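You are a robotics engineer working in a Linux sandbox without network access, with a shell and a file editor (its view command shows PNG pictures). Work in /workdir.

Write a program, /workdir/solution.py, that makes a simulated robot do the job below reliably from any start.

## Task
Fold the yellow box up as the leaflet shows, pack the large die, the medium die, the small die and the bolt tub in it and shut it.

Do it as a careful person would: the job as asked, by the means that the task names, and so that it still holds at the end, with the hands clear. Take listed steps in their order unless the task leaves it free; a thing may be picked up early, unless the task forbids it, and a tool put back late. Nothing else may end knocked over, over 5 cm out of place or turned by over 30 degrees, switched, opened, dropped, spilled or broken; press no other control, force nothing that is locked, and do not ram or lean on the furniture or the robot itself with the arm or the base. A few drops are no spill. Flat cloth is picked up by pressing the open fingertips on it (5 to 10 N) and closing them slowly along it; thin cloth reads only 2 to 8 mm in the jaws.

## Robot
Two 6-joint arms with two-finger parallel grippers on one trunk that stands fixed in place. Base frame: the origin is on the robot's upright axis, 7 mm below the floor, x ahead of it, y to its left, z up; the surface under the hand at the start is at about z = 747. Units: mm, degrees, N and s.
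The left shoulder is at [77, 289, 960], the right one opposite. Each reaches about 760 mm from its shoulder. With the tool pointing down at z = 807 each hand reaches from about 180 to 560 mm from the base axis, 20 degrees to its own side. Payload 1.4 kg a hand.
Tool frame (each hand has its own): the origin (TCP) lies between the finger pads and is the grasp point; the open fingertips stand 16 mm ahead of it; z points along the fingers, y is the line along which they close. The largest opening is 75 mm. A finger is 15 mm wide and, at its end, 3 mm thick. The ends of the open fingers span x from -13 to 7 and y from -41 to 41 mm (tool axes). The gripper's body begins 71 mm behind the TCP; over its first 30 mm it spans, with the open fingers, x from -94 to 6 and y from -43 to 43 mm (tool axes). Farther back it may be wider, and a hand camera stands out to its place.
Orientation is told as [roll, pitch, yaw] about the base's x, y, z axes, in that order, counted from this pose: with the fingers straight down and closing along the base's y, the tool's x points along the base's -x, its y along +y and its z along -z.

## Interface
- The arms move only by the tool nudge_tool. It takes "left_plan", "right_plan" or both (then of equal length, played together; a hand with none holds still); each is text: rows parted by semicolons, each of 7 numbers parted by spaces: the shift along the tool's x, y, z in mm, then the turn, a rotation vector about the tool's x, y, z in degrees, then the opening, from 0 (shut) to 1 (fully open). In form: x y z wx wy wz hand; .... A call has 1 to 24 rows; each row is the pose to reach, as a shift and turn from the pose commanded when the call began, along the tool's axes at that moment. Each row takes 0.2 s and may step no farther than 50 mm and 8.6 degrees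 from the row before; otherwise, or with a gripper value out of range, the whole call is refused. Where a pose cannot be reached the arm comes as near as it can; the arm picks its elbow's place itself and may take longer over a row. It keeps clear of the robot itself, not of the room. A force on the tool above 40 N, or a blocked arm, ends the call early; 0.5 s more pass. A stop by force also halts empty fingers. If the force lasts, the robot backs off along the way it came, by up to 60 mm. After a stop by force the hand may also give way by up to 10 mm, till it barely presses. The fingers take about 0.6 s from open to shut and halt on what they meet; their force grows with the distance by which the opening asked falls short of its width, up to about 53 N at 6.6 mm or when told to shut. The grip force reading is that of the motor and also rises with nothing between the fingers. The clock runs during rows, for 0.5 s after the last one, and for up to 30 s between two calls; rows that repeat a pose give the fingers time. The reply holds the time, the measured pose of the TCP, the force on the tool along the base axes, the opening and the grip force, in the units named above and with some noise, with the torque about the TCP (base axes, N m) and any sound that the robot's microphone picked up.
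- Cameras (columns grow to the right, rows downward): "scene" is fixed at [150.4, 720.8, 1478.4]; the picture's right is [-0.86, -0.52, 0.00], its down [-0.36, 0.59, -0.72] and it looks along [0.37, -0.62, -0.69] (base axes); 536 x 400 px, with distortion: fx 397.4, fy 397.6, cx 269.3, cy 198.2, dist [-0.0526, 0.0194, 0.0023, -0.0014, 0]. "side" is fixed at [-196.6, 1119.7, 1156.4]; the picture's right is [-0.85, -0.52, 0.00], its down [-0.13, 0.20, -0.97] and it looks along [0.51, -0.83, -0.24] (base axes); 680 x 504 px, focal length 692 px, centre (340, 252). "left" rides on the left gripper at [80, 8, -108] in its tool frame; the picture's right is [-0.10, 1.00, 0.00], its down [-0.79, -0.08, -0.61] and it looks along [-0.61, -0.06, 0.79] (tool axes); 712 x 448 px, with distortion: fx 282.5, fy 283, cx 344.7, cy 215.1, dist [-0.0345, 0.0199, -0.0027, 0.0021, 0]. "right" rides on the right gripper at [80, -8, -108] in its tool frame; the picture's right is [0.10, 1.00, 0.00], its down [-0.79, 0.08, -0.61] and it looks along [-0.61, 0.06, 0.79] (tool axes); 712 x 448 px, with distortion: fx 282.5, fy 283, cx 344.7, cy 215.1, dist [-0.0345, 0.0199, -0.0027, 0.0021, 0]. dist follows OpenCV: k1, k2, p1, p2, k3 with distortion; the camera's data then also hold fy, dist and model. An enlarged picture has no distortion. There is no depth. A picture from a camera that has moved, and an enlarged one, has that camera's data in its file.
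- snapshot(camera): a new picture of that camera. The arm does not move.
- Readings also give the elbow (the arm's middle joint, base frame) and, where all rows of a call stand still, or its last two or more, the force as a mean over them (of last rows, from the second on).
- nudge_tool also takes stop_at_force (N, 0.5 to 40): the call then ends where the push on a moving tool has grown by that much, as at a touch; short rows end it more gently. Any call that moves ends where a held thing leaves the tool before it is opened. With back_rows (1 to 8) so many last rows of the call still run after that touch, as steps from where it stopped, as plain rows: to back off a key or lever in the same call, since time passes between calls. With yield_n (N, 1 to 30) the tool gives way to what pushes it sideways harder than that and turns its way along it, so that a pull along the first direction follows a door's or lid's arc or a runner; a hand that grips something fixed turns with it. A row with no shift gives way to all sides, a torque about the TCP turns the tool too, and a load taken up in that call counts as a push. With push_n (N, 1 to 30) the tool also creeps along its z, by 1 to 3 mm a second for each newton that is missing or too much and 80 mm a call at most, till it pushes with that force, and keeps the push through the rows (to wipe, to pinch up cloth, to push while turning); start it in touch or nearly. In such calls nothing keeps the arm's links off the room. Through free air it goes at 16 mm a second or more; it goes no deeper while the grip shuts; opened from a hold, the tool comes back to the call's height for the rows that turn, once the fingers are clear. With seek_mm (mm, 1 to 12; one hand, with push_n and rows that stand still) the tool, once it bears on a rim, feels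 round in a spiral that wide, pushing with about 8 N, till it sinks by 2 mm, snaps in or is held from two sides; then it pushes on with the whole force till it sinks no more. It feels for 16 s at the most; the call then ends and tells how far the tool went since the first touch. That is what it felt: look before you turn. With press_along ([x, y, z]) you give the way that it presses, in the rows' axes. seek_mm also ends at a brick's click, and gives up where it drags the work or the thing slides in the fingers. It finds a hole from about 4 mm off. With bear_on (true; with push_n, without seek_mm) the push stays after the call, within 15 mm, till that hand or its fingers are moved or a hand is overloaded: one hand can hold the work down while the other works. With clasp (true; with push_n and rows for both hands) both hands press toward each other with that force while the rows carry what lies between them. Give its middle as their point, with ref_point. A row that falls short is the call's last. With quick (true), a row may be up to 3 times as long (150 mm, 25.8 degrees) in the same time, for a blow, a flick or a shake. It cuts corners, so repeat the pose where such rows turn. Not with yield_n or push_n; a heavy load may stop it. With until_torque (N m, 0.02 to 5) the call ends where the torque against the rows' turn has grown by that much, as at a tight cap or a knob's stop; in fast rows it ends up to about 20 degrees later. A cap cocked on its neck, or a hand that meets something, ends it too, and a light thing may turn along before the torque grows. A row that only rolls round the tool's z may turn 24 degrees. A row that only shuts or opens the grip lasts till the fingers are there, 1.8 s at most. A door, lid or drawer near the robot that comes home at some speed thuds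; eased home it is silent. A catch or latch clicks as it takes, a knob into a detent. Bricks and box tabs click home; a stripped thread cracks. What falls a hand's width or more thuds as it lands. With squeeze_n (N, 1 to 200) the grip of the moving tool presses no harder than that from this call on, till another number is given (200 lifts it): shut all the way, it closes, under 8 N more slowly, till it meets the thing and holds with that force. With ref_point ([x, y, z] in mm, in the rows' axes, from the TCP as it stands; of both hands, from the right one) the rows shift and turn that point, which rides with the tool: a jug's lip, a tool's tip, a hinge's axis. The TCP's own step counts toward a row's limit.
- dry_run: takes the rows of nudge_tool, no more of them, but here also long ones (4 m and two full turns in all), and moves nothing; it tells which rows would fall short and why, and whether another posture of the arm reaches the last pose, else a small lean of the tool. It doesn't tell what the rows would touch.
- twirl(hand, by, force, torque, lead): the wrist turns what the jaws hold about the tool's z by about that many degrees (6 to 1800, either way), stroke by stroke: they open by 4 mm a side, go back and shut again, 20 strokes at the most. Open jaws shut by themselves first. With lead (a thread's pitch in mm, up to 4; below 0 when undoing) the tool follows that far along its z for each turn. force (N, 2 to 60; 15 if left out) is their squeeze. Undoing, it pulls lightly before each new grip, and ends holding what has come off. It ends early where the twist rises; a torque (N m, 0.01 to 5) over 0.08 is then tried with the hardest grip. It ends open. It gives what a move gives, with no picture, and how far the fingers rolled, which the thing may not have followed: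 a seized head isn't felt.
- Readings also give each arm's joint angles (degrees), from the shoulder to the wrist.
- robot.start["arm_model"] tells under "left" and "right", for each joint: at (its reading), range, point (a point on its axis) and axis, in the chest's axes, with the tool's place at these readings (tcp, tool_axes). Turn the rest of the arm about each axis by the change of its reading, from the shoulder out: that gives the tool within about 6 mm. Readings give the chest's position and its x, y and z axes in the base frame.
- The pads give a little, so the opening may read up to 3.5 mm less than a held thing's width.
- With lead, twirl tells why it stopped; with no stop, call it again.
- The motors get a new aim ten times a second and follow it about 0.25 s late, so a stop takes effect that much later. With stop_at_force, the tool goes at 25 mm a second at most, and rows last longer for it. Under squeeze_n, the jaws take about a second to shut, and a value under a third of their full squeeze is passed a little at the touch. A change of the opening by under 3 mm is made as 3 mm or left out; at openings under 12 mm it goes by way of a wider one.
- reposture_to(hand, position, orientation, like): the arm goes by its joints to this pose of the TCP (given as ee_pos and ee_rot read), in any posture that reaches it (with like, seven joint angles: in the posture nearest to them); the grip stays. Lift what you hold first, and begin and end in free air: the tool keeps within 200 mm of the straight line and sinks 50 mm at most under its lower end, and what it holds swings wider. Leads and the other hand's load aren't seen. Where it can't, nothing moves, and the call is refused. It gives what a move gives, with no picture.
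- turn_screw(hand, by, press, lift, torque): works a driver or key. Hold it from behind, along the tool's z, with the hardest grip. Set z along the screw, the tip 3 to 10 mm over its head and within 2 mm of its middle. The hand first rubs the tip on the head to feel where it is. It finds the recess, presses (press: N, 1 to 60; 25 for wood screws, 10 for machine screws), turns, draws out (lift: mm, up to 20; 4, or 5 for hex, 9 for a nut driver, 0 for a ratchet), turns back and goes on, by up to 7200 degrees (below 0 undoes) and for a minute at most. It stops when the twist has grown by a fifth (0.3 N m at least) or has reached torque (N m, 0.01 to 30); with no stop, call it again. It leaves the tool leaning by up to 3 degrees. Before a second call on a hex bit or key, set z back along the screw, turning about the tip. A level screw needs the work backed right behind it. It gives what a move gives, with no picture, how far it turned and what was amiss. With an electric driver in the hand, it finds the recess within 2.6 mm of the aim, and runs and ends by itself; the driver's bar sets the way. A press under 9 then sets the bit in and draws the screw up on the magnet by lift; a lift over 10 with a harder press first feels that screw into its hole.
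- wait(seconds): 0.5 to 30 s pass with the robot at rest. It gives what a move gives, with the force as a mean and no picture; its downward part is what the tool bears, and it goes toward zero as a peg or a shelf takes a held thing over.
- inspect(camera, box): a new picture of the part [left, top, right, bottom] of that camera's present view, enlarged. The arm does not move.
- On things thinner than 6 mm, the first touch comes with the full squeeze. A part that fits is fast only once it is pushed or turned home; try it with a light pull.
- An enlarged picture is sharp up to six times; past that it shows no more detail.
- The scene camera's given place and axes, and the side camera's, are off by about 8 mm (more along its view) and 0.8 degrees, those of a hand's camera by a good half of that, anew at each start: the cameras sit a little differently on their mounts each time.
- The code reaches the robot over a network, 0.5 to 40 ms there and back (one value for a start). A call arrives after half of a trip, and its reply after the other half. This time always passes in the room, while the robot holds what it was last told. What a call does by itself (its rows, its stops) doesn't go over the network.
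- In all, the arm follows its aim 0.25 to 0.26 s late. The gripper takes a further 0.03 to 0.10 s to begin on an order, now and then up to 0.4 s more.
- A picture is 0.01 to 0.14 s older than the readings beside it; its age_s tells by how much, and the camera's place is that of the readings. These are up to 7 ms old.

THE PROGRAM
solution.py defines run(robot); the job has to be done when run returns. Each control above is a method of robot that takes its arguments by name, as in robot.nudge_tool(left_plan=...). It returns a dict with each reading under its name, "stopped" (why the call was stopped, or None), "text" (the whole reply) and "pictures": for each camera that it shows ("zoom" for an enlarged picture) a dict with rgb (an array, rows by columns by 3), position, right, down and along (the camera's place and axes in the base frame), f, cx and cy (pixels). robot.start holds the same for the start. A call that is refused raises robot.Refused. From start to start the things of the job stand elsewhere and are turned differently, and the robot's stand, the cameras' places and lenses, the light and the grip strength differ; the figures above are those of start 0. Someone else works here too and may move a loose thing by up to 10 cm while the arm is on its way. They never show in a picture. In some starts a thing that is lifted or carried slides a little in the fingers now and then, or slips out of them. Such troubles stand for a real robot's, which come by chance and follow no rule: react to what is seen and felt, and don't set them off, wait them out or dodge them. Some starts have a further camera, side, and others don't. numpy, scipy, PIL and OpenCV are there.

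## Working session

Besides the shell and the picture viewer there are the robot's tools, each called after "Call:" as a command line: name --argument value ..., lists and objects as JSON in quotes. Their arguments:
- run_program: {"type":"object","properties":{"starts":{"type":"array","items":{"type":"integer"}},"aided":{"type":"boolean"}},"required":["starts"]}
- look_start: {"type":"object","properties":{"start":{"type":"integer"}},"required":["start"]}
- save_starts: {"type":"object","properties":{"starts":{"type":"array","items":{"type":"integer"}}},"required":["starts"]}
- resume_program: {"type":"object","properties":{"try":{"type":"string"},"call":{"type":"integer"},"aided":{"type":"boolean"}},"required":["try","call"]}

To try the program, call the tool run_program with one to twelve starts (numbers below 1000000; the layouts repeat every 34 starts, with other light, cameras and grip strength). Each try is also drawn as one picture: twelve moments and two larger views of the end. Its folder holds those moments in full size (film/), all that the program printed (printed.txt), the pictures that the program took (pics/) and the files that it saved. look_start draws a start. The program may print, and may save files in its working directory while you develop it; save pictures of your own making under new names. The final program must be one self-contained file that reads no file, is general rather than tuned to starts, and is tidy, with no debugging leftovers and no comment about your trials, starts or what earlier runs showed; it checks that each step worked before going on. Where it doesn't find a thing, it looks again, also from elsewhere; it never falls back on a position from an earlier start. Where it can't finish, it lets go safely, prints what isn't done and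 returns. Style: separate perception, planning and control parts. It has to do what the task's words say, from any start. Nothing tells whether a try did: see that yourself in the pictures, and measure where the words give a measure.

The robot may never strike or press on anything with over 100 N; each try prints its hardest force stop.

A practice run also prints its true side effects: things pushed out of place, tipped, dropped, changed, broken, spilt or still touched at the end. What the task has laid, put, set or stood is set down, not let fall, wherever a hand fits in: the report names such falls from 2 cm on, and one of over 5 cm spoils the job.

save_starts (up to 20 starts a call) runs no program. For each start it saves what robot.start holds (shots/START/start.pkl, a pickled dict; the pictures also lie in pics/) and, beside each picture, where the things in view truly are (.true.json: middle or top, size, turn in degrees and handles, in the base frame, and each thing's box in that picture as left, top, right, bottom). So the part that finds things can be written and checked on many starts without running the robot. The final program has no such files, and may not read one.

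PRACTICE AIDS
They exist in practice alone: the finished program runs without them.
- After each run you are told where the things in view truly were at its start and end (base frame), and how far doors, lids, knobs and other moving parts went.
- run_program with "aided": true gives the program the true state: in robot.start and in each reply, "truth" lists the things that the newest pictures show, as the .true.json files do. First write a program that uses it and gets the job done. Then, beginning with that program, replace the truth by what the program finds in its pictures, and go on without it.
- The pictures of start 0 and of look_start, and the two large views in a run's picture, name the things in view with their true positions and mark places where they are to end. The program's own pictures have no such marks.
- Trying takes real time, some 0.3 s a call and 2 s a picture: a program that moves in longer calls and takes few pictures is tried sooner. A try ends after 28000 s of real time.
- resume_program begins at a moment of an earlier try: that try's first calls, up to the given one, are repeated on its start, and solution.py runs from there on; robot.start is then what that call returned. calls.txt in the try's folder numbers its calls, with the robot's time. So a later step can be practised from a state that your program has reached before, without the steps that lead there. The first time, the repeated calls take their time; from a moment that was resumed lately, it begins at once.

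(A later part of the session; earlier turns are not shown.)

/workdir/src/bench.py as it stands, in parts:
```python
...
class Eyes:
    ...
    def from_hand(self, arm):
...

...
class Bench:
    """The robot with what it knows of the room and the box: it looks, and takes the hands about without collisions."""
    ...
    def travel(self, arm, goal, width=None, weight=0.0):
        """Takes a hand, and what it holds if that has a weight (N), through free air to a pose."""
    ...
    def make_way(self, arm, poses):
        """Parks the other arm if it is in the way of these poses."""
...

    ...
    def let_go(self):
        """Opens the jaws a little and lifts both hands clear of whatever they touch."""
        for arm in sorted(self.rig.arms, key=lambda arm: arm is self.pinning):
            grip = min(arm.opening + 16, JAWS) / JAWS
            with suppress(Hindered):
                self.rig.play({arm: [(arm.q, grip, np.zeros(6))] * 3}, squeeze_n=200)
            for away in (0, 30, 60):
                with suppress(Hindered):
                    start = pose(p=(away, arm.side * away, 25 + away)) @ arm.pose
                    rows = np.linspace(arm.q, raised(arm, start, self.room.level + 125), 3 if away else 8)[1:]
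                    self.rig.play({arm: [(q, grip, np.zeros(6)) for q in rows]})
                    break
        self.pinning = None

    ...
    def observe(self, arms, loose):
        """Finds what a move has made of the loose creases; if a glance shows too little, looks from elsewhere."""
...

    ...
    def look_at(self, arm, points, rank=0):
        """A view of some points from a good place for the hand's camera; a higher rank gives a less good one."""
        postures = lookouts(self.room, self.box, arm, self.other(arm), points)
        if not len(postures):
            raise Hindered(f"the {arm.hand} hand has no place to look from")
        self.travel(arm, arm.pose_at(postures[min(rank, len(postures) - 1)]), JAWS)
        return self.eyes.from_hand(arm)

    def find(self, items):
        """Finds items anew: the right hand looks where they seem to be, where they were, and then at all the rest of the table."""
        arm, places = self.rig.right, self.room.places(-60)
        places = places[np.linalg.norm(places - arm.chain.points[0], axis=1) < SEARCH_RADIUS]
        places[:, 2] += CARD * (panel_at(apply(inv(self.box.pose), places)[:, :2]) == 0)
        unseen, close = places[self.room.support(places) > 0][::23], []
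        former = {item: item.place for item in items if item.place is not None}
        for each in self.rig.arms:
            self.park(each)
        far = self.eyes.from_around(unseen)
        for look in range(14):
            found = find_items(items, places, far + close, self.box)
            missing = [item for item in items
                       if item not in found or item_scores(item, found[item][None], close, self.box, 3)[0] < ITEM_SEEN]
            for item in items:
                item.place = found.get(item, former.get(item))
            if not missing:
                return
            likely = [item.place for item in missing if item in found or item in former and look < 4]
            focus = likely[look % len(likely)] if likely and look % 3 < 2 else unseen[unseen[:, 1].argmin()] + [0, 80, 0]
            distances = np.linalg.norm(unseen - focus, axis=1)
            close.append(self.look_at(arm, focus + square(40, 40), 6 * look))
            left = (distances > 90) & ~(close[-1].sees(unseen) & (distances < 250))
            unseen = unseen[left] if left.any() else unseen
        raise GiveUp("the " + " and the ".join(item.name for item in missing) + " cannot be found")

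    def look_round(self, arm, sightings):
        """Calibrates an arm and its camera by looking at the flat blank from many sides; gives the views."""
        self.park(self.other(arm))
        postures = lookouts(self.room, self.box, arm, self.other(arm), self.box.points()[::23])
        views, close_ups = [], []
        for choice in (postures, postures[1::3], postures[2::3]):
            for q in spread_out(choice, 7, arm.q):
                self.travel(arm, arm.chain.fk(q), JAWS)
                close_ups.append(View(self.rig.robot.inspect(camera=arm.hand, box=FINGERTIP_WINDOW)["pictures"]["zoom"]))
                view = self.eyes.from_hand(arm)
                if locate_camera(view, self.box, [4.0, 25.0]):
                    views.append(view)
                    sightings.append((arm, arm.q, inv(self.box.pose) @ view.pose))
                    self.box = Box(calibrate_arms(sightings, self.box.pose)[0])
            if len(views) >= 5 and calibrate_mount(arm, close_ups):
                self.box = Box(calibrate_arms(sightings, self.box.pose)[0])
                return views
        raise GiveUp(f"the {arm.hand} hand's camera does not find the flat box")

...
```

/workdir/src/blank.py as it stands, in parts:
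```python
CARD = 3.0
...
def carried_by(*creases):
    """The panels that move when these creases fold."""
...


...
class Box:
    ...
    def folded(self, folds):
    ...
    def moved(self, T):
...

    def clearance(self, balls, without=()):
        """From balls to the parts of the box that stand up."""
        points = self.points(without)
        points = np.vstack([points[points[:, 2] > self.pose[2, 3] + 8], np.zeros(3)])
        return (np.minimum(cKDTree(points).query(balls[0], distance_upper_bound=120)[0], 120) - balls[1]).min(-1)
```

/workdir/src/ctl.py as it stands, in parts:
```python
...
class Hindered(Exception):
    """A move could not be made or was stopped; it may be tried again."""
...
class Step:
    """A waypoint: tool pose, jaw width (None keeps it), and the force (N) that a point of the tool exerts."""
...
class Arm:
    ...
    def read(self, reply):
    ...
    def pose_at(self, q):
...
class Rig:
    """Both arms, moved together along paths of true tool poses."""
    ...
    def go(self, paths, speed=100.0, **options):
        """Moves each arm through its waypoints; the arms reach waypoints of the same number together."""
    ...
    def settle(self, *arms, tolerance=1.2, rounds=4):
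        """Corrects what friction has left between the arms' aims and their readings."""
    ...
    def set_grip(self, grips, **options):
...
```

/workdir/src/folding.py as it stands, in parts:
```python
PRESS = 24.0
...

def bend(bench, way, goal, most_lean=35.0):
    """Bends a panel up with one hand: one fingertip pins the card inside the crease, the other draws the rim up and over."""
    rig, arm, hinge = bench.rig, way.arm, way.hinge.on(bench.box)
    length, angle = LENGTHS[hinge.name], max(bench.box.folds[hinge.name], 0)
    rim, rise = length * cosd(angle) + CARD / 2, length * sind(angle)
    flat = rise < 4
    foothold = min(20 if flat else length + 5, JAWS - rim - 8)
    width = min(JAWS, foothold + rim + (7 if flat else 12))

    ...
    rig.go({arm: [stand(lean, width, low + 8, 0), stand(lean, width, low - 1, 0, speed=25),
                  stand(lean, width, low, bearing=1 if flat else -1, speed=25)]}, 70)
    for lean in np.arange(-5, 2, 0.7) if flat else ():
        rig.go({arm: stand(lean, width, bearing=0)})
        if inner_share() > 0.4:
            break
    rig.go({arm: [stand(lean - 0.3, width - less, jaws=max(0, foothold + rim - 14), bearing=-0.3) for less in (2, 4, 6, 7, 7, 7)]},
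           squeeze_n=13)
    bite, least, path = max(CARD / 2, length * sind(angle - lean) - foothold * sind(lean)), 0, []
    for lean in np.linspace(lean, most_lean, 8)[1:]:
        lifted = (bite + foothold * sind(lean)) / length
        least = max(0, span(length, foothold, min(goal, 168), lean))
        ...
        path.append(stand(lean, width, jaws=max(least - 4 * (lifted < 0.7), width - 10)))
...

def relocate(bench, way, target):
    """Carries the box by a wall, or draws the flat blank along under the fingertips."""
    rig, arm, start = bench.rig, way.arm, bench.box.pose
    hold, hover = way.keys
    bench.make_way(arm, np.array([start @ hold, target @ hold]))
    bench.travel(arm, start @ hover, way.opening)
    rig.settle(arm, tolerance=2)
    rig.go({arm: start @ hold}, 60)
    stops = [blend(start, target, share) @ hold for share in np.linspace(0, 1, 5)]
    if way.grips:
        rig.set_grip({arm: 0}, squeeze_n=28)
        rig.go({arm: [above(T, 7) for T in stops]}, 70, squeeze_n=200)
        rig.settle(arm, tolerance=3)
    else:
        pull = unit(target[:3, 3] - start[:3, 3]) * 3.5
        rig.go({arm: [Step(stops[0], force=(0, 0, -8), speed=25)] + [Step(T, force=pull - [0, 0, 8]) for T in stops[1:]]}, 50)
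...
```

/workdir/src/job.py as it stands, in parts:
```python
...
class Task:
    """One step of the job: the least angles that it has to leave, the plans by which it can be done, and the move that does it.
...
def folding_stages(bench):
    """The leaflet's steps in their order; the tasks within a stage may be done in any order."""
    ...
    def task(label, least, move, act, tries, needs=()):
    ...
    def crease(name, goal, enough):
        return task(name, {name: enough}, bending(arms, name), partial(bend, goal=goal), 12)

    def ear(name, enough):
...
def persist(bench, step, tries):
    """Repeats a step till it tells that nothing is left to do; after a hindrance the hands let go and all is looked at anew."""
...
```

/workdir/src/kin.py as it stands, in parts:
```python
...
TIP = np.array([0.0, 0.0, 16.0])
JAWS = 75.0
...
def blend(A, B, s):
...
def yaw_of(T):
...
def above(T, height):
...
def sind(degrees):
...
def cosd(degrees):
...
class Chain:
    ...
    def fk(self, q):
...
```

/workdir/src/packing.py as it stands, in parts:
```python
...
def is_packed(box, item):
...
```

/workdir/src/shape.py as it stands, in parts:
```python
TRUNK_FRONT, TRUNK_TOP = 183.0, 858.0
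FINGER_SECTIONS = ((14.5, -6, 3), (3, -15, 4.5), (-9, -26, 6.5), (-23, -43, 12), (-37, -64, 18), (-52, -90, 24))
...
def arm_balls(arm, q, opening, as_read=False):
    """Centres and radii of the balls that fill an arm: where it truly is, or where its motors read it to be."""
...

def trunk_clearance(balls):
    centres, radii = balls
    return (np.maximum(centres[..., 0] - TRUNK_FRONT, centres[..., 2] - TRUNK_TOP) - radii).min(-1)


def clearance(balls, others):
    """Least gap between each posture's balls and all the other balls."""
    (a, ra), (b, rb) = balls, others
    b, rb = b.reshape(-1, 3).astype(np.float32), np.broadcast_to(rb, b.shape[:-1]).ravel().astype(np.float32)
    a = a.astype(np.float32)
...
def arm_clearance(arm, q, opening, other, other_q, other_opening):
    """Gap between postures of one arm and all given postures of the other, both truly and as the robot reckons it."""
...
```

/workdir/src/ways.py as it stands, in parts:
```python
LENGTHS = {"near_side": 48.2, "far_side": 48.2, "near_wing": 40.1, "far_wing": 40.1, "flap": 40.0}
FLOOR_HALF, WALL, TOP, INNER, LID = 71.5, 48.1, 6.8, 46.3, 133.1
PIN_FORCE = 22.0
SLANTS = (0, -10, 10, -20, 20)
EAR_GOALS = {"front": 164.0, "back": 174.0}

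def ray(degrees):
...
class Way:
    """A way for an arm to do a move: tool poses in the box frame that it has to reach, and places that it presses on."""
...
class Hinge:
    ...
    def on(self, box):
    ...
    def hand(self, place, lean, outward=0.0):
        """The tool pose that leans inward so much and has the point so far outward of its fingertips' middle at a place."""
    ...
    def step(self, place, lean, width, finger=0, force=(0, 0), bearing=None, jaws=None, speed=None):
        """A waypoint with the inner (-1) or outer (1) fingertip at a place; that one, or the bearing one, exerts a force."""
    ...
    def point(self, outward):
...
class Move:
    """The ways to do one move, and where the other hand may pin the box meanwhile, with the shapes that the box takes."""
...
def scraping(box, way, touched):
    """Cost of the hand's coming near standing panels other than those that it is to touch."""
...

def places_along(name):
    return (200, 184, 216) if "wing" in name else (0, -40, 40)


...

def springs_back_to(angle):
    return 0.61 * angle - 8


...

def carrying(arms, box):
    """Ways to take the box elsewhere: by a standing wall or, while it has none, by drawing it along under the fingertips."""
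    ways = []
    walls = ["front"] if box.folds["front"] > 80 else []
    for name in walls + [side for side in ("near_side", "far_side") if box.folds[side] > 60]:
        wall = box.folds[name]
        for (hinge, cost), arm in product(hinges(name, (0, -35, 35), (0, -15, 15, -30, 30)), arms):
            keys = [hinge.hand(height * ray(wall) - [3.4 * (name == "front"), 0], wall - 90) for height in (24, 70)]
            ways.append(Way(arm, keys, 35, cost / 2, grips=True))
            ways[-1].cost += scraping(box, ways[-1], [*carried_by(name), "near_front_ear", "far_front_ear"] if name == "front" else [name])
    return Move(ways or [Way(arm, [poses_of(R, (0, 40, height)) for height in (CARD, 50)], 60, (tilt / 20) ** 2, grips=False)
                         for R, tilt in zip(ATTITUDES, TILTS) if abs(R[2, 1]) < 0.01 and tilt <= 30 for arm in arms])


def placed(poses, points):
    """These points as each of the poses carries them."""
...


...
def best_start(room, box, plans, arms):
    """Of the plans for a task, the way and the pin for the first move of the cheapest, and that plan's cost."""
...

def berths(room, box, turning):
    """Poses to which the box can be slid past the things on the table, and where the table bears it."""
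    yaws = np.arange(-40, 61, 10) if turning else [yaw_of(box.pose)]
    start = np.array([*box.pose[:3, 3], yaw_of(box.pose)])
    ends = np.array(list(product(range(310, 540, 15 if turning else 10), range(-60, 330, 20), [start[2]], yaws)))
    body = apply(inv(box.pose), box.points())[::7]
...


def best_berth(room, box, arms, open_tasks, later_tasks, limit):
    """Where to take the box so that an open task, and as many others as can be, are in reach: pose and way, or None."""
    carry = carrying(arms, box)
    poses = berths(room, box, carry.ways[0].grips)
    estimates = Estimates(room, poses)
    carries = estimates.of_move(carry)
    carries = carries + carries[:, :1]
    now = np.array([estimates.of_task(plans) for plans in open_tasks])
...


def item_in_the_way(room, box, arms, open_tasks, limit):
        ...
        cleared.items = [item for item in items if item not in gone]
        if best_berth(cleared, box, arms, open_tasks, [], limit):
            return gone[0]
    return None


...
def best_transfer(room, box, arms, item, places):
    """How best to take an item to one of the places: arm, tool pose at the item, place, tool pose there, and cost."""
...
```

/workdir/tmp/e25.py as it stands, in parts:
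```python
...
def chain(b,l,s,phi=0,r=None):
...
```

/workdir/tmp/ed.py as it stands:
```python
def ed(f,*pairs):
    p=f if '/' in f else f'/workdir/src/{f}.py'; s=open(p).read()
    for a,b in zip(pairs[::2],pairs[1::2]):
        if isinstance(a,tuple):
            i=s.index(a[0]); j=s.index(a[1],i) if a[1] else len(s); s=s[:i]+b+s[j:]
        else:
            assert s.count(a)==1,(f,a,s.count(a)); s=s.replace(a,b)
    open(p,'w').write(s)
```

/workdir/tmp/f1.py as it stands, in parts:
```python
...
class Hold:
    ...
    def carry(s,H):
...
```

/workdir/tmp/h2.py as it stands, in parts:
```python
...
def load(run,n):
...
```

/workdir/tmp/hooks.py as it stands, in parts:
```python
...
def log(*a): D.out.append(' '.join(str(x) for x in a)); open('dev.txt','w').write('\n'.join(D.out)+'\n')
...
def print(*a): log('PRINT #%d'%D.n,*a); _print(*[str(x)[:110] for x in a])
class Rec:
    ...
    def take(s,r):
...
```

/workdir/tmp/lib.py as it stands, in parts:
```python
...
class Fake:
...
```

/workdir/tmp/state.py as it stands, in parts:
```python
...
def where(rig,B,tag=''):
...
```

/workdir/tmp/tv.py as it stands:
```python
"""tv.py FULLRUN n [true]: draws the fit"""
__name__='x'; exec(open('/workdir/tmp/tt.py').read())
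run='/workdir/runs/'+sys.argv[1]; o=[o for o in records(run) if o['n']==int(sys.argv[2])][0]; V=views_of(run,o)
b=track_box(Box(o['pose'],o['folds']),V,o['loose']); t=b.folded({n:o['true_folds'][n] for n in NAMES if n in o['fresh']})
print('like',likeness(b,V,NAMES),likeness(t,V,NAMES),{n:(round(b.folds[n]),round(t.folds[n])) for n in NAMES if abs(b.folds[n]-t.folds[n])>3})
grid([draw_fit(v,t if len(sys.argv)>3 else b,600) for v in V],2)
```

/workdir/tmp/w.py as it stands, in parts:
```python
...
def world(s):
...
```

Call:
run_program --starts '[44,2]' --aided true

```text
start 44: the program ran to its end; ended at 516 s after 315 calls; force stops 0; side effects: none; picture: runs/127_start44/film.png
truly, at the start (base frame, mm): yellow box middle [433.0, 79.0, 733.0], turned 8.0 degrees; large die middle [606.0, -165.0, 748.0], turned -45.0 degrees; yellow box inside top [433.0, 81.0, 734.0], turned 8.0 degrees; medium die middle [403.0, -212.0, 746.0], turned 47.0 degrees; small die middle [490.0, -215.0, 745.0], turned 85.0 degrees; bolt tub middle [366.0, -135.0, 747.0], turned 47.0 degrees; yellow box left side middle [324.0, 64.0, 733.0], turned to 0.0 degrees (shut 90.0, open 0.0); yellow box left front ear middle [337.0, -32.0, 733.0], turned to -0.0 degrees (shut 90.0, open 0.0); yellow box left back ear middle [311.0, 159.0, 733.0], turned to 0.0 degrees (shut 90.0, open 0.0); yellow box inner wall middle [454.0, -69.0, 733.0], turned to 0.0 degrees (shut 90.0, open 0.0); yellow box wall top middle [450.0, -43.0, 733.0], turned to -0.0 degrees (shut 90.0, open 0.0); yellow box front wall middle [446.0, -15.0, 733.0], turned to -0.0 degrees (shut 90.0, open 0.0); yellow box back wall middle [420.0, 174.0, 733.0], turned to -0.0 degrees (shut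 90.0, open 0.0); yellow box left lid wing middle [309.0, 253.0, 733.0], turned to 0.0 degrees (shut 90.0, open 0.0); yellow box lid middle [408.0, 264.0, 733.0], turned to -0.0 degrees (shut 90.0, open 0.0); yellow box right side middle [543.0, 94.0, 733.0], turned to 0.0 degrees (shut 90.0, open 0.0)
truly, at the end (base frame, mm): yellow box middle [461.0, 85.0, 733.0], turned 11.0 degrees; large die middle [606.0, -165.0, 748.0], turned -45.0 degrees; yellow box inside top [461.0, 86.0, 734.0], turned 11.0 degrees; medium die middle [403.0, -212.0, 746.0], turned 47.0 degrees; small die middle [490.0, -215.0, 745.0], turned 85.0 degrees; bolt tub middle [366.0, -135.0, 747.0], turned 47.0 degrees; yellow box right back ear middle [552.0, 199.0, 733.0], turned to 0.0 degrees (shut 90.0, open 0.0); yellow box right side middle [570.0, 105.0, 733.0], turned to 0.0 degrees (shut 90.0, open 0.0); yellow box back wall middle [443.0, 179.0, 733.0], turned to 0.0 degrees (shut 90.0, open 0.0); yellow box right lid wing middle [524.0, 289.0, 733.0], turned to 0.0 degrees (shut 90.0, open 0.0); yellow box right front ear middle [588.0, 9.0, 733.0], turned to 0.0 degrees (shut 90.0, open 0.0); die box leaflet middle [730.0, 159.0, 864.0], turned -89.0 degrees; yellow box lid middle [427.0, 268.0, 733.0], turned to -0.0 degrees (shut 90.0, open 0.0); yellow box front wall middle [479.0, -10.0, 733.0], turned to 0.2 degrees (shut 90.0, open 0.0); yellow box wall top middle [484.0, -37.0, 733.0], turned to -0.0 degrees (shut 90.0, open 0.0); yellow box left back ear middle [335.0, 158.0, 733.0], turned to 0.1 degrees (shut 90.0, open 0.0)
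truly, parts that move: yellow box left side turns from 90 (shut) to 0 (open) degrees: 0 at the start, -0.1 to 15.4 on the way, 0.3 at the end; yellow box left front ear turns from 90 (shut) to 0 (open) degrees: -0 at the start, -0 to 0.2 on the way, 0.2 at the end; yellow box left back ear turns from 90 (shut) to 0 (open) degrees: 0 at the start, 0 to 0.2 on the way, 0.1 at the end; yellow box inner wall turns from 90 (shut) to 0 (open) degrees: 0 at the start, 0 to 0 on the way, -0 at the end; yellow box wall top turns from 90 (shut) to 0 (open) degrees: -0 at the start, -0 to -0 on the way, -0 at the end; yellow box front wall turns from 90 (shut) to 0 (open) degrees: -0 at the start, -0 to 0.2 on the way, 0.2 at the end; yellow box back wall turns from 90 (shut) to 0 (open) degrees: -0 at the start, -0 to -0 on the way, 0 at the end; yellow box left lid wing turns from 90 (shut) to 0 (open) degrees: 0 at the start, 0 to 0 on the way, 0 at the end

start 2: the program ran to its end; ended at 521 s after 307 calls; force stops 2, the hardest at 40 N; side effects: none; picture: runs/127_start2/film.png
truly, at the start (base frame, mm): yellow box middle [434.0, 75.0, 737.0], turned -38.0 degrees; large die middle [303.0, -249.0, 752.0], turned 79.0 degrees; yellow box inside top [435.0, 76.0, 738.0], turned -38.0 degrees; medium die middle [459.0, -245.0, 750.0], turned -93.0 degrees; small die middle [369.0, -311.0, 749.0], turned -131.0 degrees; bolt tub middle [288.0, -319.0, 751.0], turned -86.0 degrees; yellow box left front ear middle [287.0, 66.0, 737.0], turned to -0.0 degrees (shut 90.0, open 0.0); yellow box wall top middle [358.0, -22.0, 737.0], turned to -0.0 degrees (shut 90.0, open 0.0); yellow box inner wall middle [342.0, -43.0, 737.0], turned to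 0.0 degrees (shut 90.0, open 0.0); yellow box front wall middle [375.0, 0.0, 737.0], turned to -0.0 degrees (shut 90.0, open 0.0); yellow box left side middle [347.0, 143.0, 737.0], turned to 0.0 degrees (shut 90.0, open 0.0); yellow box right front ear middle [461.0, -70.0, 737.0], turned to -0.0 degrees (shut 90.0, open 0.0); yellow box left back ear middle [406.0, 218.0, 737.0], turned to 0.0 degrees (shut 90.0, open 0.0); yellow box right side middle [521.0, 7.0, 737.0], turned to 0.0 degrees (shut 90.0, open 0.0); yellow box back wall middle [493.0, 150.0, 737.0], turned to -0.0 degrees (shut 90.0, open 0.0); yellow box right back ear middle [580.0, 82.0, 737.0], turned to 0.0 degrees (shut 90.0, open 0.0)
truly, at the end (base frame, mm): yellow box middle [452.0, 66.0, 737.0], turned -34.0 degrees; large die middle [303.0, -249.0, 752.0], turned 79.0 degrees; yellow box inside top [453.0, 68.0, 739.0], turned -34.0 degrees; medium die middle [459.0, -245.0, 750.0], turned -93.0 degrees; small die middle [369.0, -311.0, 749.0], turned -131.0 degrees; bolt tub middle [288.0, -319.0, 751.0], turned -86.0 degrees; yellow box right side middle [544.0, 5.0, 737.0], turned to 0.0 degrees (shut 90.0, open 0.0); yellow box right front ear middle [490.0, -76.0, 737.0], turned to 0.0 degrees (shut 90.0, open 0.0); yellow box front wall middle [399.0, -13.0, 737.0], turned to 0.1 degrees (shut 90.0, open 0.0); yellow box wall top middle [384.0, -36.0, 737.0], turned to -0.0 degrees (shut 90.0, open 0.0); yellow box right back ear middle [597.0, 84.0, 737.0], turned to 0.1 degrees (shut 90.0, open 0.0); yellow box inner wall middle [369.0, -59.0, 737.0], turned to -0.0 degrees (shut 90.0, open 0.0); yellow box back wall middle [505.0, 146.0, 737.0], turned to 0.0 degrees (shut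 90.0, open 0.0); die box leaflet middle [701.0, -84.0, 868.0], turned -101.0 degrees; yellow box left side middle [360.0, 128.0, 739.0], turned to 5.6 degrees (shut 90.0, open 0.0); yellow box left front ear middle [306.0, 46.0, 739.0], turned to 0.1 degrees (shut 90.0, open 0.0)
truly, parts that move: yellow box left front ear turns from 90 (shut) to 0 (open) degrees: -0 at the start, -0 to 0.1 on the way, 0.1 at the end; yellow box wall top turns from 90 (shut) to 0 (open) degrees: -0 at the start, -0 to -0 on the way, -0 at the end; yellow box inner wall turns from 90 (shut) to 0 (open) degrees: 0 at the start, 0 to 0 on the way, -0 at the end; yellow box front wall turns from 90 (shut) to 0 (open) degrees: -0 at the start, -0 to 0.2 on the way, 0.1 at the end; yellow box left side turns from 90 (shut) to 0 (open) degrees: 0 at the start, 0 to 21.1 on the way, 5.6 at the end; yellow box right front ear turns from 90 (shut) to 0 (open) degrees: -0 at the start, -0 to -0 on the way, 0 at the end; yellow box left back ear turns from 90 (shut) to 0 (open) degrees: 0 at the start, 0 to 0.3 on the way, 0.3 at the end; yellow box right side turns from 90 (shut) to 0 (open) degrees: 0 at the start, 0 to 13.3 on the way, 0 at the end
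```

```bash
cd /workdir && for d in runs/127_*; do echo $d; grep -vE "find#|^mount|left the tool" $d/dev.txt | cut -c1-150; done
```

```text
runs/127_start2
survey #56 t=87 wall 79 14 rms [1.  1.2 1.3 0.1 0.2 0.2] ['scene'] [423.9  76.3 736. ] -38
n l 1 0 sq 13 0.9 l-2.3 s0.5 -2/11/1.0 -2/11/1.0 -3/14/1.1 => 16
n l 1 0 sq 21 0.9 l-1.8 s0.5 -0/11/1.0 -1/19/1.0 -2/18/1.0 => 18
   [95]  stopped in row 1 (left hand): the force on the tool passed its limit a
H stopped in row 1 (left hand): the force on the too
  see#100 (429,72,-37)  agree 0.98/374
n l 1 -10 sq 13 0.9 l-1.8 s0.7 -3/13/1.1 -3/13/1.0 -4/9/1.1 => 18
   [120]  stopped in row 2 (left hand): the force on the tool passed its limit a
H stopped in row 2 (left hand): the force on the too
  see#125 (432,71,-36)  agree 1.00/399
n l 1 -10 sq 21 0.9 l-1.4 s0.7 -0/14/1.0 -1/19/1.0 -3/18/1.1 => 19
n l 1 10 sq 13 0.9 l-2.3 s0.3 -3/9/1.0 -3/8/1.0 -4/11/1.1 => 16
n l 1 10 sq 21 0.9 l-2.3 s0.4 -4/10/1.0 -12/16/1.0 -13/12/1.1 => 20
n l 1 -20 sq 13 0.9 l-1.8 s0.7 -1/12/1.0 -1/12/1.0 -2/12/1.1 => 21
   settle#213 l [5.2, 5.7, 5.2]
n l 1 -20 sq 21 0.9 l-2.3 s0.4 -3/12/1.0 -12/16/1.0 -13/12/1.1 => 21
n l 1 20 sq 13 0.9 l-2.3 s0.6 -4/8/1.0 -4/8/1.0 -5/10/1.1 => 15
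n l 1 20 sq 21 0.9 l-1.8 s0.9 +0/8/1.0 -13/14/0.9 -13/12/1.2 => 20
f r -1 20 sq 13 0.9 l-2.7 s0.5 -7/9/1.0 -7/9/0.9 -8/13/1.2 => 13
f r -1 20 sq 21 0.9 l-2.7 s0.4 -9/14/1.0 -13/16/1.1 -14/13/1.2 => 13
END #307 t=521 wall 501
runs/127_start44
survey #60 t=84 wall 80 14 rms [0.8 0.9 1.1 0.2 0.2 0.1] ['scene', 'side'] [422.4  75.2 729.9] 7
n l -1 0 sq 13 0.9 l-2.7 s0.5 -7/10/1.1 -7/9/1.0 -8/14/1.2 => 14
n l -1 0 sq 21 0.9 l-1.8 s0.4 -3/8/1.0 -4/17/1.0 -4/17/1.2 => 14
n l -1 -10 sq 13 0.9 l-1.4 s0.3 -4/9/1.0 -4/9/1.0 -5/10/1.2 => 13
n l -1 -10 sq 21 0.9 l-1.4 s0.4 -4/9/1.0 -8/16/1.1 -14/11/1.2 => 13
n l -1 10 sq 13 0.9 l-1.8 s0.8 -5/13/1.0 -5/12/1.0 -6/8/1.2 => 14
n l -1 10 sq 21 0.9 l-1.4 s0.5 -3/13/1.0 -4/17/1.0 -4/17/1.1 => 14
n r 1 -20 sq 13 0.9 l-2.7 s0.6 -3/10/1.0 -3/10/1.0 -5/11/1.2 => 15
n r 1 -20 sq 21 0.9 l-3.2 s0.3 -6/10/1.0 -7/18/1.0 -14/9/1.2 => 14
n l -1 20 sq 13 0.9 l-2.3 s0.7 -7/9/1.0 -7/9/1.0 -8/12/1.2 => 15
n l -1 20 sq 21 0.9 l-2.3 s0.4 -6/15/1.0 -6/17/1.1 -13/12/1.2 => 14
f l -1 -20 sq 13 0.9 l-1.8 s0.6 -10/9/1.1 -10/9/1.1 -12/10/1.3 => 13
f l -1 -20 sq 21 0.9 l-2.7 s0.6 -12/1/1.2 -14/10/1.1 -14/9/1.3 => 13
END #315 t=516 wall 498
```

```bash
cd /workdir
cat > tmp/e.py <<'E'
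exec(open('tmp/ed.py').read())
ed('ways',('def places_along','def springs_back_to'),'''def foothold_for(name, angle):
    """How far inside its crease a fingertip stands while the other one takes a panel that stands at this angle."""
    length = LENGTHS[name]
    return min(24 if angle < FLAT else length + 5, JAWS - length * cosd(angle) - CARD / 2 - 7.5)


def bending(arms, name, steepest):
    keys = [((-20, 50), 0, -37), ((-20, 0), -7, -37), ((-20, 0), 35, -30), ((-foothold_for(name, steepest), 0), 35, -30)]
    alongs = (200, 184, 216) if "wing" in name else (0, -40, 40)
    return Move([Way(arm, [hinge.hand(*key) for key in keys], JAWS, cost, [hinge.point(-20), hinge.point(LENGTHS[name] + 4)], hinge=hinge)
                 for hinge, cost in hinges(name, alongs, SLANTS) for arm in arms])


''','PIN_FORCE = 22.0\n','PIN_FORCE = 22.0\nFLAT, STEEP = 5.0, 50.0\n',
('def carrying','def placed'),'''def carrying(arms, box):
    """Ways to take the box elsewhere by a standing wall."""
    ways = []
    walls = ["front"] if box.folds["front"] > 80 else []
    for name in walls + [side for side in ("near_side", "far_side") if box.folds[side] > STEEP]:
        wall = box.folds[name]
        for (hinge, cost), arm in product(hinges(name, (0, -35, 35), (0, -15, 15, -30, 30)), arms):
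            keys = [hinge.hand(height * ray(wall) - [3.4 * (name == "front"), 0], max(wall - 90, -22)) for height in (24, 70)]
            ways.append(Way(arm, keys, 35, cost / 2))
            ways[-1].cost += scraping(box, ways[-1], [*carried_by(name), "near_front_ear", "far_front_ear"] if name == "front" else [name])
    return Move(ways)


''','def berths(room, box, turning):','def berths(room, box):','''    yaws = np.arange(-40, 61, 10) if turning else [yaw_of(box.pose)]
''','','range(310, 540, 15 if turning else 10), range(-60, 330, 20), [start[2]], yaws)','range(310, 540, 15), range(-60, 330, 20), [start[2]], range(-40, 61, 10))',
'''    carry = carrying(arms, box)
    poses = berths(room, box, carry.ways[0].grips)
''','''    carry = carrying(arms, box)
    if not carry.ways:
        return None
    poses = berths(room, box)
''','''        if best_berth(cleared, box, arms, open_tasks, [], limit):
''','''        if (any(best_start(cleared, box, plans, arms)[2] < limit for plans in open_tasks)
                or best_berth(cleared, box, arms, open_tasks, [], limit)):
''')
ed('folding',('def bend(','    bite, least, path'),'''def nip_rim(rig, arm, hinge, foothold, span):
    """Takes a flat panel between the fingertips, the outer one against its rim. Gives the hand's lean.

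    The outer tip is set on the table, the hand rolls till the inner one bears, and the jaws close as the outer one is unloaded."""
    def rolled(lean, width, over=0.0, press=PRESS, **more):
        return hinge.step((-foothold, max(CARD, -width * sind(lean)) - CARD / 2 + over), lean, width, -1, (0, -press), **more)

    def inner_share():
        force = hinge.frame[:3, :3].T @ arm.force
        return 0.5 + (hinge.frame[:3, 1] @ arm.torque * 1000 + TIP[2] * force[0]) / max(force[2], 8) / arm.opening

    width = span + 6
    rig.go({arm: rolled(-7, width, 10, 0)}, 120)
    rig.settle(arm, tolerance=2, rounds=2)
    rig.go({arm: [rolled(-7, width, -1, 0), rolled(-7, width, 0, 0.7 * PRESS, bearing=1), rolled(-5, width, bearing=0)]}, 25)
    for lean in np.arange(-4.5, 2, 0.45):
        if inner_share() > 0.3:
            break
        rig.go({arm: rolled(lean, width, bearing=0)})
    rig.go({arm: [rolled(np.interp(k, [3, 13], [lean - 0.45, lean + 0.35]), np.interp(k, [0, 6], [width, span]), jaws=span - 14, bearing=0)
                  for k in range(14)]}, squeeze_n=13)
    return lean + 0.35


def bend(bench, way, goal, most_lean=35.0):
    """Bends a panel up with one hand: one fingertip pins the card inside the crease, the other draws the rim up and over."""
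    rig, arm, hinge = bench.rig, way.arm, way.hinge.on(bench.box)
    length, angle = LENGTHS[hinge.name], max(bench.box.folds[hinge.name], 0)
    rim, rise, foothold = length * cosd(angle) + CARD / 2, length * sind(angle), foothold_for(hinge.name, angle)
    lean, width = np.interp(angle, [FLAT, 20, 60, 90], [-1, 1, 2, 15]), min(JAWS, foothold + rim + 12)

    def stand(lean, width, height=CARD / 2, press=PRESS, **more):
        return hinge.step((-foothold, height), lean, width, -1, (0, -press), **more)

    bench.travel(arm, stand(lean, width, rise + 30).T, width)
    if angle < FLAT:
        lean = nip_rim(rig, arm, hinge, foothold, foothold + rim)
        foothold = np.clip(arm.opening + 3 - rim, 8, foothold)
    else:
        rig.go({arm: stand(lean, width, max(9, rise + 4), 0)}, 120)
        rig.settle(arm, tolerance=2, rounds=2)
        rig.go({arm: [stand(lean, width, 7, 0), stand(lean, width, -2, 0, speed=25), stand(lean, width, -1, speed=25)]}, 70)
        rig.go({arm: [stand(lean - 0.3, width - less, jaws=max(0, foothold + rim - 14), bearing=-0.3) for less in (2, 4, 6, 7, 7, 7)]},
               squeeze_n=13)
''',('def relocate',None),'''def relocate(bench, way, target):
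    """Carries the box by a wall."""
    rig, arm, start = bench.rig, way.arm, bench.box.pose
    hold, hover = way.keys
    bench.make_way(arm, np.array([start @ hold, target @ hold]))
    bench.travel(arm, start @ hover, way.opening)
    rig.settle(arm, tolerance=2)
    rig.go({arm: start @ hold}, 60)
    rig.set_grip({arm: 0}, squeeze_n=28)
    rig.go({arm: [above(blend(start, target, share) @ hold, 7) for share in np.linspace(0, 1, 5)]}, 70, squeeze_n=200)
    rig.settle(arm, tolerance=3)
    bench.box = bench.box.moved(target)
    rig.go({arm: [Step(target @ hold, speed=30)] + [Step(target @ hold, way.opening)] * 3 + [target @ hover]}, 80)
    bench.observe([arm], {})
''')
ed('folding','def nip_rim(rig, arm, hinge, foothold, span):','def nip_rim(rig, arm, hinge, foothold, closed):','width = span + 6','width = closed + 6','[width, span]), jaws=span - 14, bearing=0)\n                  for k','[width, closed]),\n                         jaws=closed - 14, bearing=0) for k')
ed('job','''        return task(name, {name: enough}, bending(arms, name), partial(bend, goal=goal), 12)
''','''        low, steep = (bending(arms, name, steepest) for steepest in (STEEP, 90))
        return Task(name, {name: enough}, lambda folds: [[low if folds[name] < STEEP else steep]], partial(bend, bench, goal=goal), 12)
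''')
E
python tmp/e.py; cat > tmp/c7.py <<'E'
"""c7.py first step: offline plan of the whole job per layout"""
exec(open('/workdir/tmp/w.py').read())
END=dict(near_side=[20,62,82],far_side=[20,62,82],near_wing=[20,62,97],far_wing=[20,62,97],flap=[20,56])
for s in (range(int(sys.argv[1]),34,2) if len(sys.argv)==2 else map(int,sys.argv[2:])):
    rig,room,box=world(s); b=Bench(rig.robot); b.rig,b.room,b.box=rig,room,box; log=[]; t=time.time()
    def relocate(b,w,T): b.box=b.box.moved(T); log.append('>%s(%d,%d,%d)'%(w.arm.hand[0],*T[:2,3],round(yaw_of(T))))
    def transfer(b,i,P): r=best_transfer(b.room,b.box,b.rig.arms,i,P); i.place=r[2]; log.append(('' if is_packed(b.box,i) else '~')+'%s%.0f'%(i.name[0],r[-1]))
    def perform(b,task,way,pin):
        n=task.label; c=best_start(b.room,b.box,task.plans(b.box.folds),rig.arms)[2]; task.tries-=1
        if c>7: log.append('%s=%.0f'%(n,c))
        b.box=b.box.folded({n:next(v for v in END[n] if v>b.box.folds[n])} if n in END else {n:springs_back_to(way.goal)} if 'ear' in n else dict(front=dict(front=44),roll=dict(front=90,top=90,inner=90,near_side=90,far_side=90),lid=dict(back=21),back=dict(back=45))[n])
    b.examine=b.glance=b.find=lambda *a:None
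    try:
        S=folding_stages(b)
        for k,st in enumerate(S):
            if not persist(b,partial(fold_next,b,st,sum(S[k+1:],[])),24): log.append('LOOP')
        persist(b,partial(pack_next,b),26)
    except GiveUp as e: log.append('FAIL '+st[0].label+' '+str(e))
    print(s,*[x for k,x in enumerate(log) if x not in log[k-1:k] or k==0],flush=True)
E
(timeout 570 python tmp/c7.py 0 > tmp/o0 2>&1 & timeout 570 python tmp/c7.py 1 > tmp/o1 2>&1; wait); sort -n tmp/o0 tmp/o1 | cut -c1-220
```

```text
0 near_side=11 >l(400,160,-10) back=12 ~s0 >l(400,0,30) l0 m9 s1 b0
1 >l(505,240,30) ~l5 >l(520,140,-10) ~b2 >l(430,220,0) >l(400,120,-10) back=10 ~m5 >l(400,40,30) l1 m5 s1 b2
2 >l(355,80,-20) back=13 >r(340,0,20) l1 m1 s0 b0
3 >l(370,100,40) >l(310,60,20) ~m1 >l(370,-40,0) >r(370,-40,10) back=12 l1 m2 s3 b3
4 >l(385,160,0) back=9 >l(310,20,0) l5 m0 s0 b0
5 >l(370,120,-20) back=13 >l(340,20,20) l4 m0 s0 b5
6 >l(400,120,30) >l(325,0,-10) >r(370,20,10) back=9 l14 m0 s0 b5
```

```bash
cd /workdir && (nohup python tmp/c7.py x 14 9 25 30 15 27 18 11 23 17 28 29 31 32 12 20 24 > tmp/o0 2>&1 &) ; cat > tmp/q.py <<'E'
exec(open('/workdir/tmp/h2.py').read())
d=pickle.load(open('/workdir/runs/126_start61/dev.pkl','rb')); rig=Rig(Fake(start(27)))
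for k,f,r in d['calls'][8:14]:
    if 'left_ee_pos' in r and f!='snapshot':
        rig.take(r); a=rig.left; print(k,f,r['left_ee_pos'],r['left_ee_rot'],a.q,r['right_ee_pos'],trunk_clearance(arm_balls(a,a.q,75)),arm_clearance(a,a.q,75,rig.right,rig.right.q,75))
E
python tmp/q.py; grep -n "^13" runs/126_start61/calls.txt | cut -c1-900; cat src/items.py
```

```text
10 nudge_tool [268.0, 273.4, 885.1] [0.0, -29.0, 30.0] [ 15.5 -24.2 146.4  36.6 110.2  41.7] [229.6, -400.8, 950.0] 47.588641532076565 468.1976318359375
13 nudge_tool [267.4, 291.9, 883.2] [-5.1, -25.6, 20.2] [  1.7 -27.  148.5  32.8  94.5  19.7] [229.6, -400.8, 950.0] 47.54169151653559 505.9217529296875
14 nudge_tool [267.6, 290.8, 883.9] [-5.1, -25.8, 19.8] [  2.1 -27.2 148.5  32.8  94.5  19.7] [229.6, -400.8, 950.0] 47.93861355321593 505.916748046875
13:13 15.6 s nudge_tool
ITEM_PROFILES = {"large die": ((23, 0), (23, 11), (20.7, 33)), "medium die": ((19.5, 0), (19.5, 10), (17.2, 30)),
                 "small die": ((17, 0), (17, 10), (14.7, 28)), "bolt tub": ((19, 0), (20, 24), (20, 31))}
BORES = {"large die": 16.4, "medium die": 12.9, "small die": 10.3}
ITEM_SEEN = 0.5


class Item:
    """A round thing to pack: rings of (radius, height) give its shape, and its place is the middle of its foot."""

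    def __init__(self, name):
        self.name, self.profile, self.place = name, np.array(ITEM_PROFILES[name], float), None
        self.radius, self.height = self.profile.max(0)
        self.lidded, self.ring = name not in BORES, BORES.get(name, 17.0)
        self.weight, self.fetched = 0.5 if self.lidded else self.radius ** 2 * self.height / 8000, False

    def outline(self, places, eye):
        """Points round its outline at each of these places, as seen from the eye, and their outward normals."""
        sight = unit(places + [0, 0, self.height / 2] - eye)[:, None]
        side, turns = unit(np.cross(sight, [0, 0, 1])), np.arange(9, 360, 18)[:, None]
        normals = side * cosd(turns) + np.cross(side, sight) * sind(turns)
        level = normals * [1, 1, 0]
        rings = self.profile[(np.stack([np.linalg.norm(level, axis=-1), normals[..., 2]], -1) @ self.profile.T).argmax(-1)]
        return places[:, None] + unit(level) * rings[..., :1] + [0, 0, 1] * rings[..., 1:], normals


def glow(colours):
    """How warm and bright colours are: the table and the card have more of it than the things to pack."""
    logs = np.log(colours + 10)
    return (logs[..., 0] - logs[..., 2]) / 0.3 + logs.mean(-1) / 0.5


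def item_scores(item, places, views, box, slack):
    """For each place: how much (up to 1) the views look like the item within slack (mm) of it, and how sharp its outline is."""
    sums, weights = np.zeros((2, len(places))), np.full(len(places), 1.0)
    frames = np.array(list(box.panels.values()))
    for view in views:
        eye, near = view.pose[:3, 3], view.sees(places + [0, 0, item.height])
        points, normals = item.outline(places[near], eye)
        grain = np.maximum(np.linalg.norm(places[near] - eye, axis=1) / view.f[0], 0.6)[:, None]
        inside, inner, outer, outside = (sample(view.smooth, view.project(points + normals * step[..., None]))
                                         for step in (-slack - grain, -0.8 * grain, 0.8 * grain, slack + grain))
        tops, outward = places[near, None] + [0, 0, item.height], unit(normals * [1, 1, 0])
        rim, middle = (sample(view.smooth, view.project(tops + outward * (item.ring + s * (0.6 + 0.6 * grain[..., None])))) for s in (1, -1))
        bore = np.log((rim + 10) / (middle + 10)).mean(-1) * (not item.lidded)
        blue = (middle[..., 2] > 1.35 * middle[..., 0] + 25).mean(1, keepdims=True)
        if item.lidded:
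            likeness = np.tanh(np.linalg.norm(outside - inside, axis=-1) / 40) * np.minimum(2 * blue, 1)
        else:
            likeness = 0.75 * np.tanh(glow(outside) - glow(inside)) + 0.25 * np.tanh(5 * bore)
            likeness *= (1 - blue) * (yellowness(inside) < 35) * (inside.min(-1) < 150)
        sharpness = np.tanh(np.linalg.norm(np.log((outer + 10) / (inner + 10)), axis=-1)) + 2 * np.tanh(bore)
        uncovered = card_met(frames, eye, (points - slack * normals).reshape(-1, 3)).min(1).reshape(-1, points.shape[1]) > -3
        shown = view.sees(points + slack * normals) & uncovered
        sums[:, near] += (np.array([likeness, sharpness]) * shown / grain).sum(-1)
        weights[near] += ((0.2 + 0.8 * shown) * shown.any(1, keepdims=True) / grain).sum(1)
    return sums / weights


def square(reach, step):
    return np.array(list(product(np.arange(-reach, reach + 0.1, step), np.arange(-reach, reach + 0.1, step), [0])))


def pinpoint(item, near, views, box):
    """The place near a guess at which the views show the item best, with its likeness and sharpness there."""
    for offsets, weights in ((square(12, 3), (1, 0.5)), (square(3, 1), (0.3, 1)), (square(1, 0.5), (0.3, 1))):
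        scores = item_scores(item, near + offsets, views, box, 2.5)
        best = (weights @ scores).argmax()
        near = near + offsets[best]
    return near, *scores[:, best]


def find_items(items, places, views, box):
    """Looks for the items among these places, and tells those of a kind apart by size; gives the places of those found."""
    found = {}
    for kind in filter(None, ([item for item in items if item.lidded == lidded] for lidded in (False, True))):
        scores, fits = item_scores(kind[len(kind) // 2], places, views, box, 4.5)[0], []
        while scores.max(initial=0) > 0.6 * ITEM_SEEN and len(fits) < len(kind) + 3:
            fits.append([pinpoint(item, places[scores.argmax()], views, box) for item in kind])
            scores[np.linalg.norm(places - places[scores.argmax()], axis=1) < 36] = 0
        kept = []
        for fit in sorted(fits, key=lambda fit: -max(likeness for _, likeness, _ in fit)):
            apart = all(np.linalg.norm(fit[0][0] - other[0][0]) > 30 for other in kept)
            if apart and len(kept) < len(kind) and max(likeness for _, likeness, _ in fit) > ITEM_SEEN:
                kept.append(fit)
        sharpness = np.array([[each[2] for each in fit] for fit in kept]).reshape(-1, len(kind))
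        found.update({kind[i]: kept[k][i][0] for k, i in zip(*linear_sum_assignment(-sharpness))})
    return found
```

```bash
cd /workdir && cat tmp/tt.py; cat > tmp/e.py <<'E'
exec(open('tmp/ed.py').read())
ed('shape',('def trunk_clearance','def clearance'),'''def trunk_clearance(balls):
    """Least gap of the balls to the trunk, and of the small ones, which make up the hand, to the shoulders."""
    centres, radii = balls
    x, y, z = np.moveaxis(centres, -1, 0)
    shoulders = np.where(radii < 40, np.hypot(x - SHOULDER[0], np.abs(y) - SHOULDER[1]) - 48, np.inf)
    return (np.minimum(np.maximum(x - TRUNK_FRONT, z - TRUNK_TOP), shoulders) - radii).min(-1)


''','TRUNK_FRONT, TRUNK_TOP = 183.0, 858.0','TRUNK_FRONT, TRUNK_TOP, SHOULDER = 183.0, 858.0, (77.0, 289.0)')
ed('bench',('        if not len(postures):','    def find('),'''        for q in np.roll(postures, -rank, 0)[:80:20]:
            with suppress(Hindered):
                self.travel(arm, arm.pose_at(q), JAWS)
                return self.eyes.from_hand(arm)
        raise Hindered(f"the {arm.hand} hand has no place to look from")

''','''                self.travel(arm, arm.chain.fk(q), JAWS)
                close''','''                with suppress(Hindered):
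                    self.travel(arm, arm.chain.fk(q), JAWS)
                close''')
E
python tmp/e.py; grep -E "see#(778|794) " runs/126_start35/dev.txt;  grep -E "see#477 " runs/126_start37/dev.txt; python tmp/tv.py 126_start35 778
```

```text
"""tt.py RUNGLOB...: offline tracker test on recorded observations"""
exec(open('/workdir/tmp/lib.py').read()); import zlib
def views_of(run,rec,key='views'):
    P=sorted(glob.glob(run+'/pics/*.png'),key=lambda f:int(os.path.basename(f).split('_')[0])); P=[p for p in P if not os.path.basename(p).startswith('000')]
    d=DEV[run]; tot=max(v['number'] or 0 for o in d['obs'] for v in o.get('views',[]))+1
    out=[]
    for v in rec[key]:
        w=loadview(P[v['number']+OFF.get(run,0)]); w.pose=v['pose'].copy(); w.spread=v['spread']; w.hidden=np.frombuffer(zlib.decompress(v['hidden']),w.hidden.dtype).reshape(w.hidden.shape).copy(); out.append(w)
    return out
DEV={}; OFF={}; NOSIDE=int(os.environ.get('NOSIDE',0))
def records(run):
    DEV[run]=d=pickle.load(open(run+'/dev.pkl','rb')); R=[o for o in d['obs'] if 'true_folds' in o]
    for OFF[run] in range(8):
        try: [views_of(run,o) for o in R[:3]]; break
        except ValueError: pass
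    return R
if __name__=='__main__':
  for run in sorted(sum((glob.glob('/workdir/runs/'+a+'*') for a in sys.argv[1:]),[])):
    R=records(run); t0=time.time(); out=[]
    for o in R:
        V=views_of(run,o); b=track_box(Box(o['pose'],o['folds']),V:=V[:len(V)-NOSIDE],o['loose']); t=Box(b.pose,o['true_folds']).folds
        if m:=[n for n in o['loose'] if is_missing(b,V,n)]: out.append(f"#{o['n']} MISSING {m}")
        bad=[f'{n} {t[m]:.0f}/{b.folds[m]:.0f}' for n in NAMES[1:] if n!='top' and n in o['fresh'] and abs(t[m:='roll' if n=='inner' else n]-b.folds[m])>5]
        if bad: out.append(f"#{o['n']} "+' '.join(bad))
    print(run[14:],len(R),'%.1fs'%((time.time()-t0)/len(R)),'; '.join(out))
  see#778 (437,129,10)  agree 0.53/105 moved 11/0 TRUE top=83 inner=96 nfe=90 SEEN top=23 inner=167 nfe=84 POSE OFF 10.9/1.1
  see#794 (445,109,13) back=34 lid=16 agree 0.54/377 moved 35/1 TRUE top=83 inner=96 back=38 lid=11 nfe=90 SEEN top=24 inner=168 back=34 lid=16 nfe=83
  see#477 (334,67,19)  agree 0.59/261 moved 11/0 TRUE inner=31 SEEN inner=19 POSE OFF 12.8/0.2
like -1.9169823884963977 14.44175759553909 {'top': (23, 83), 'inner': (167, 96), 'near_front_ear': (84, 90)}
```

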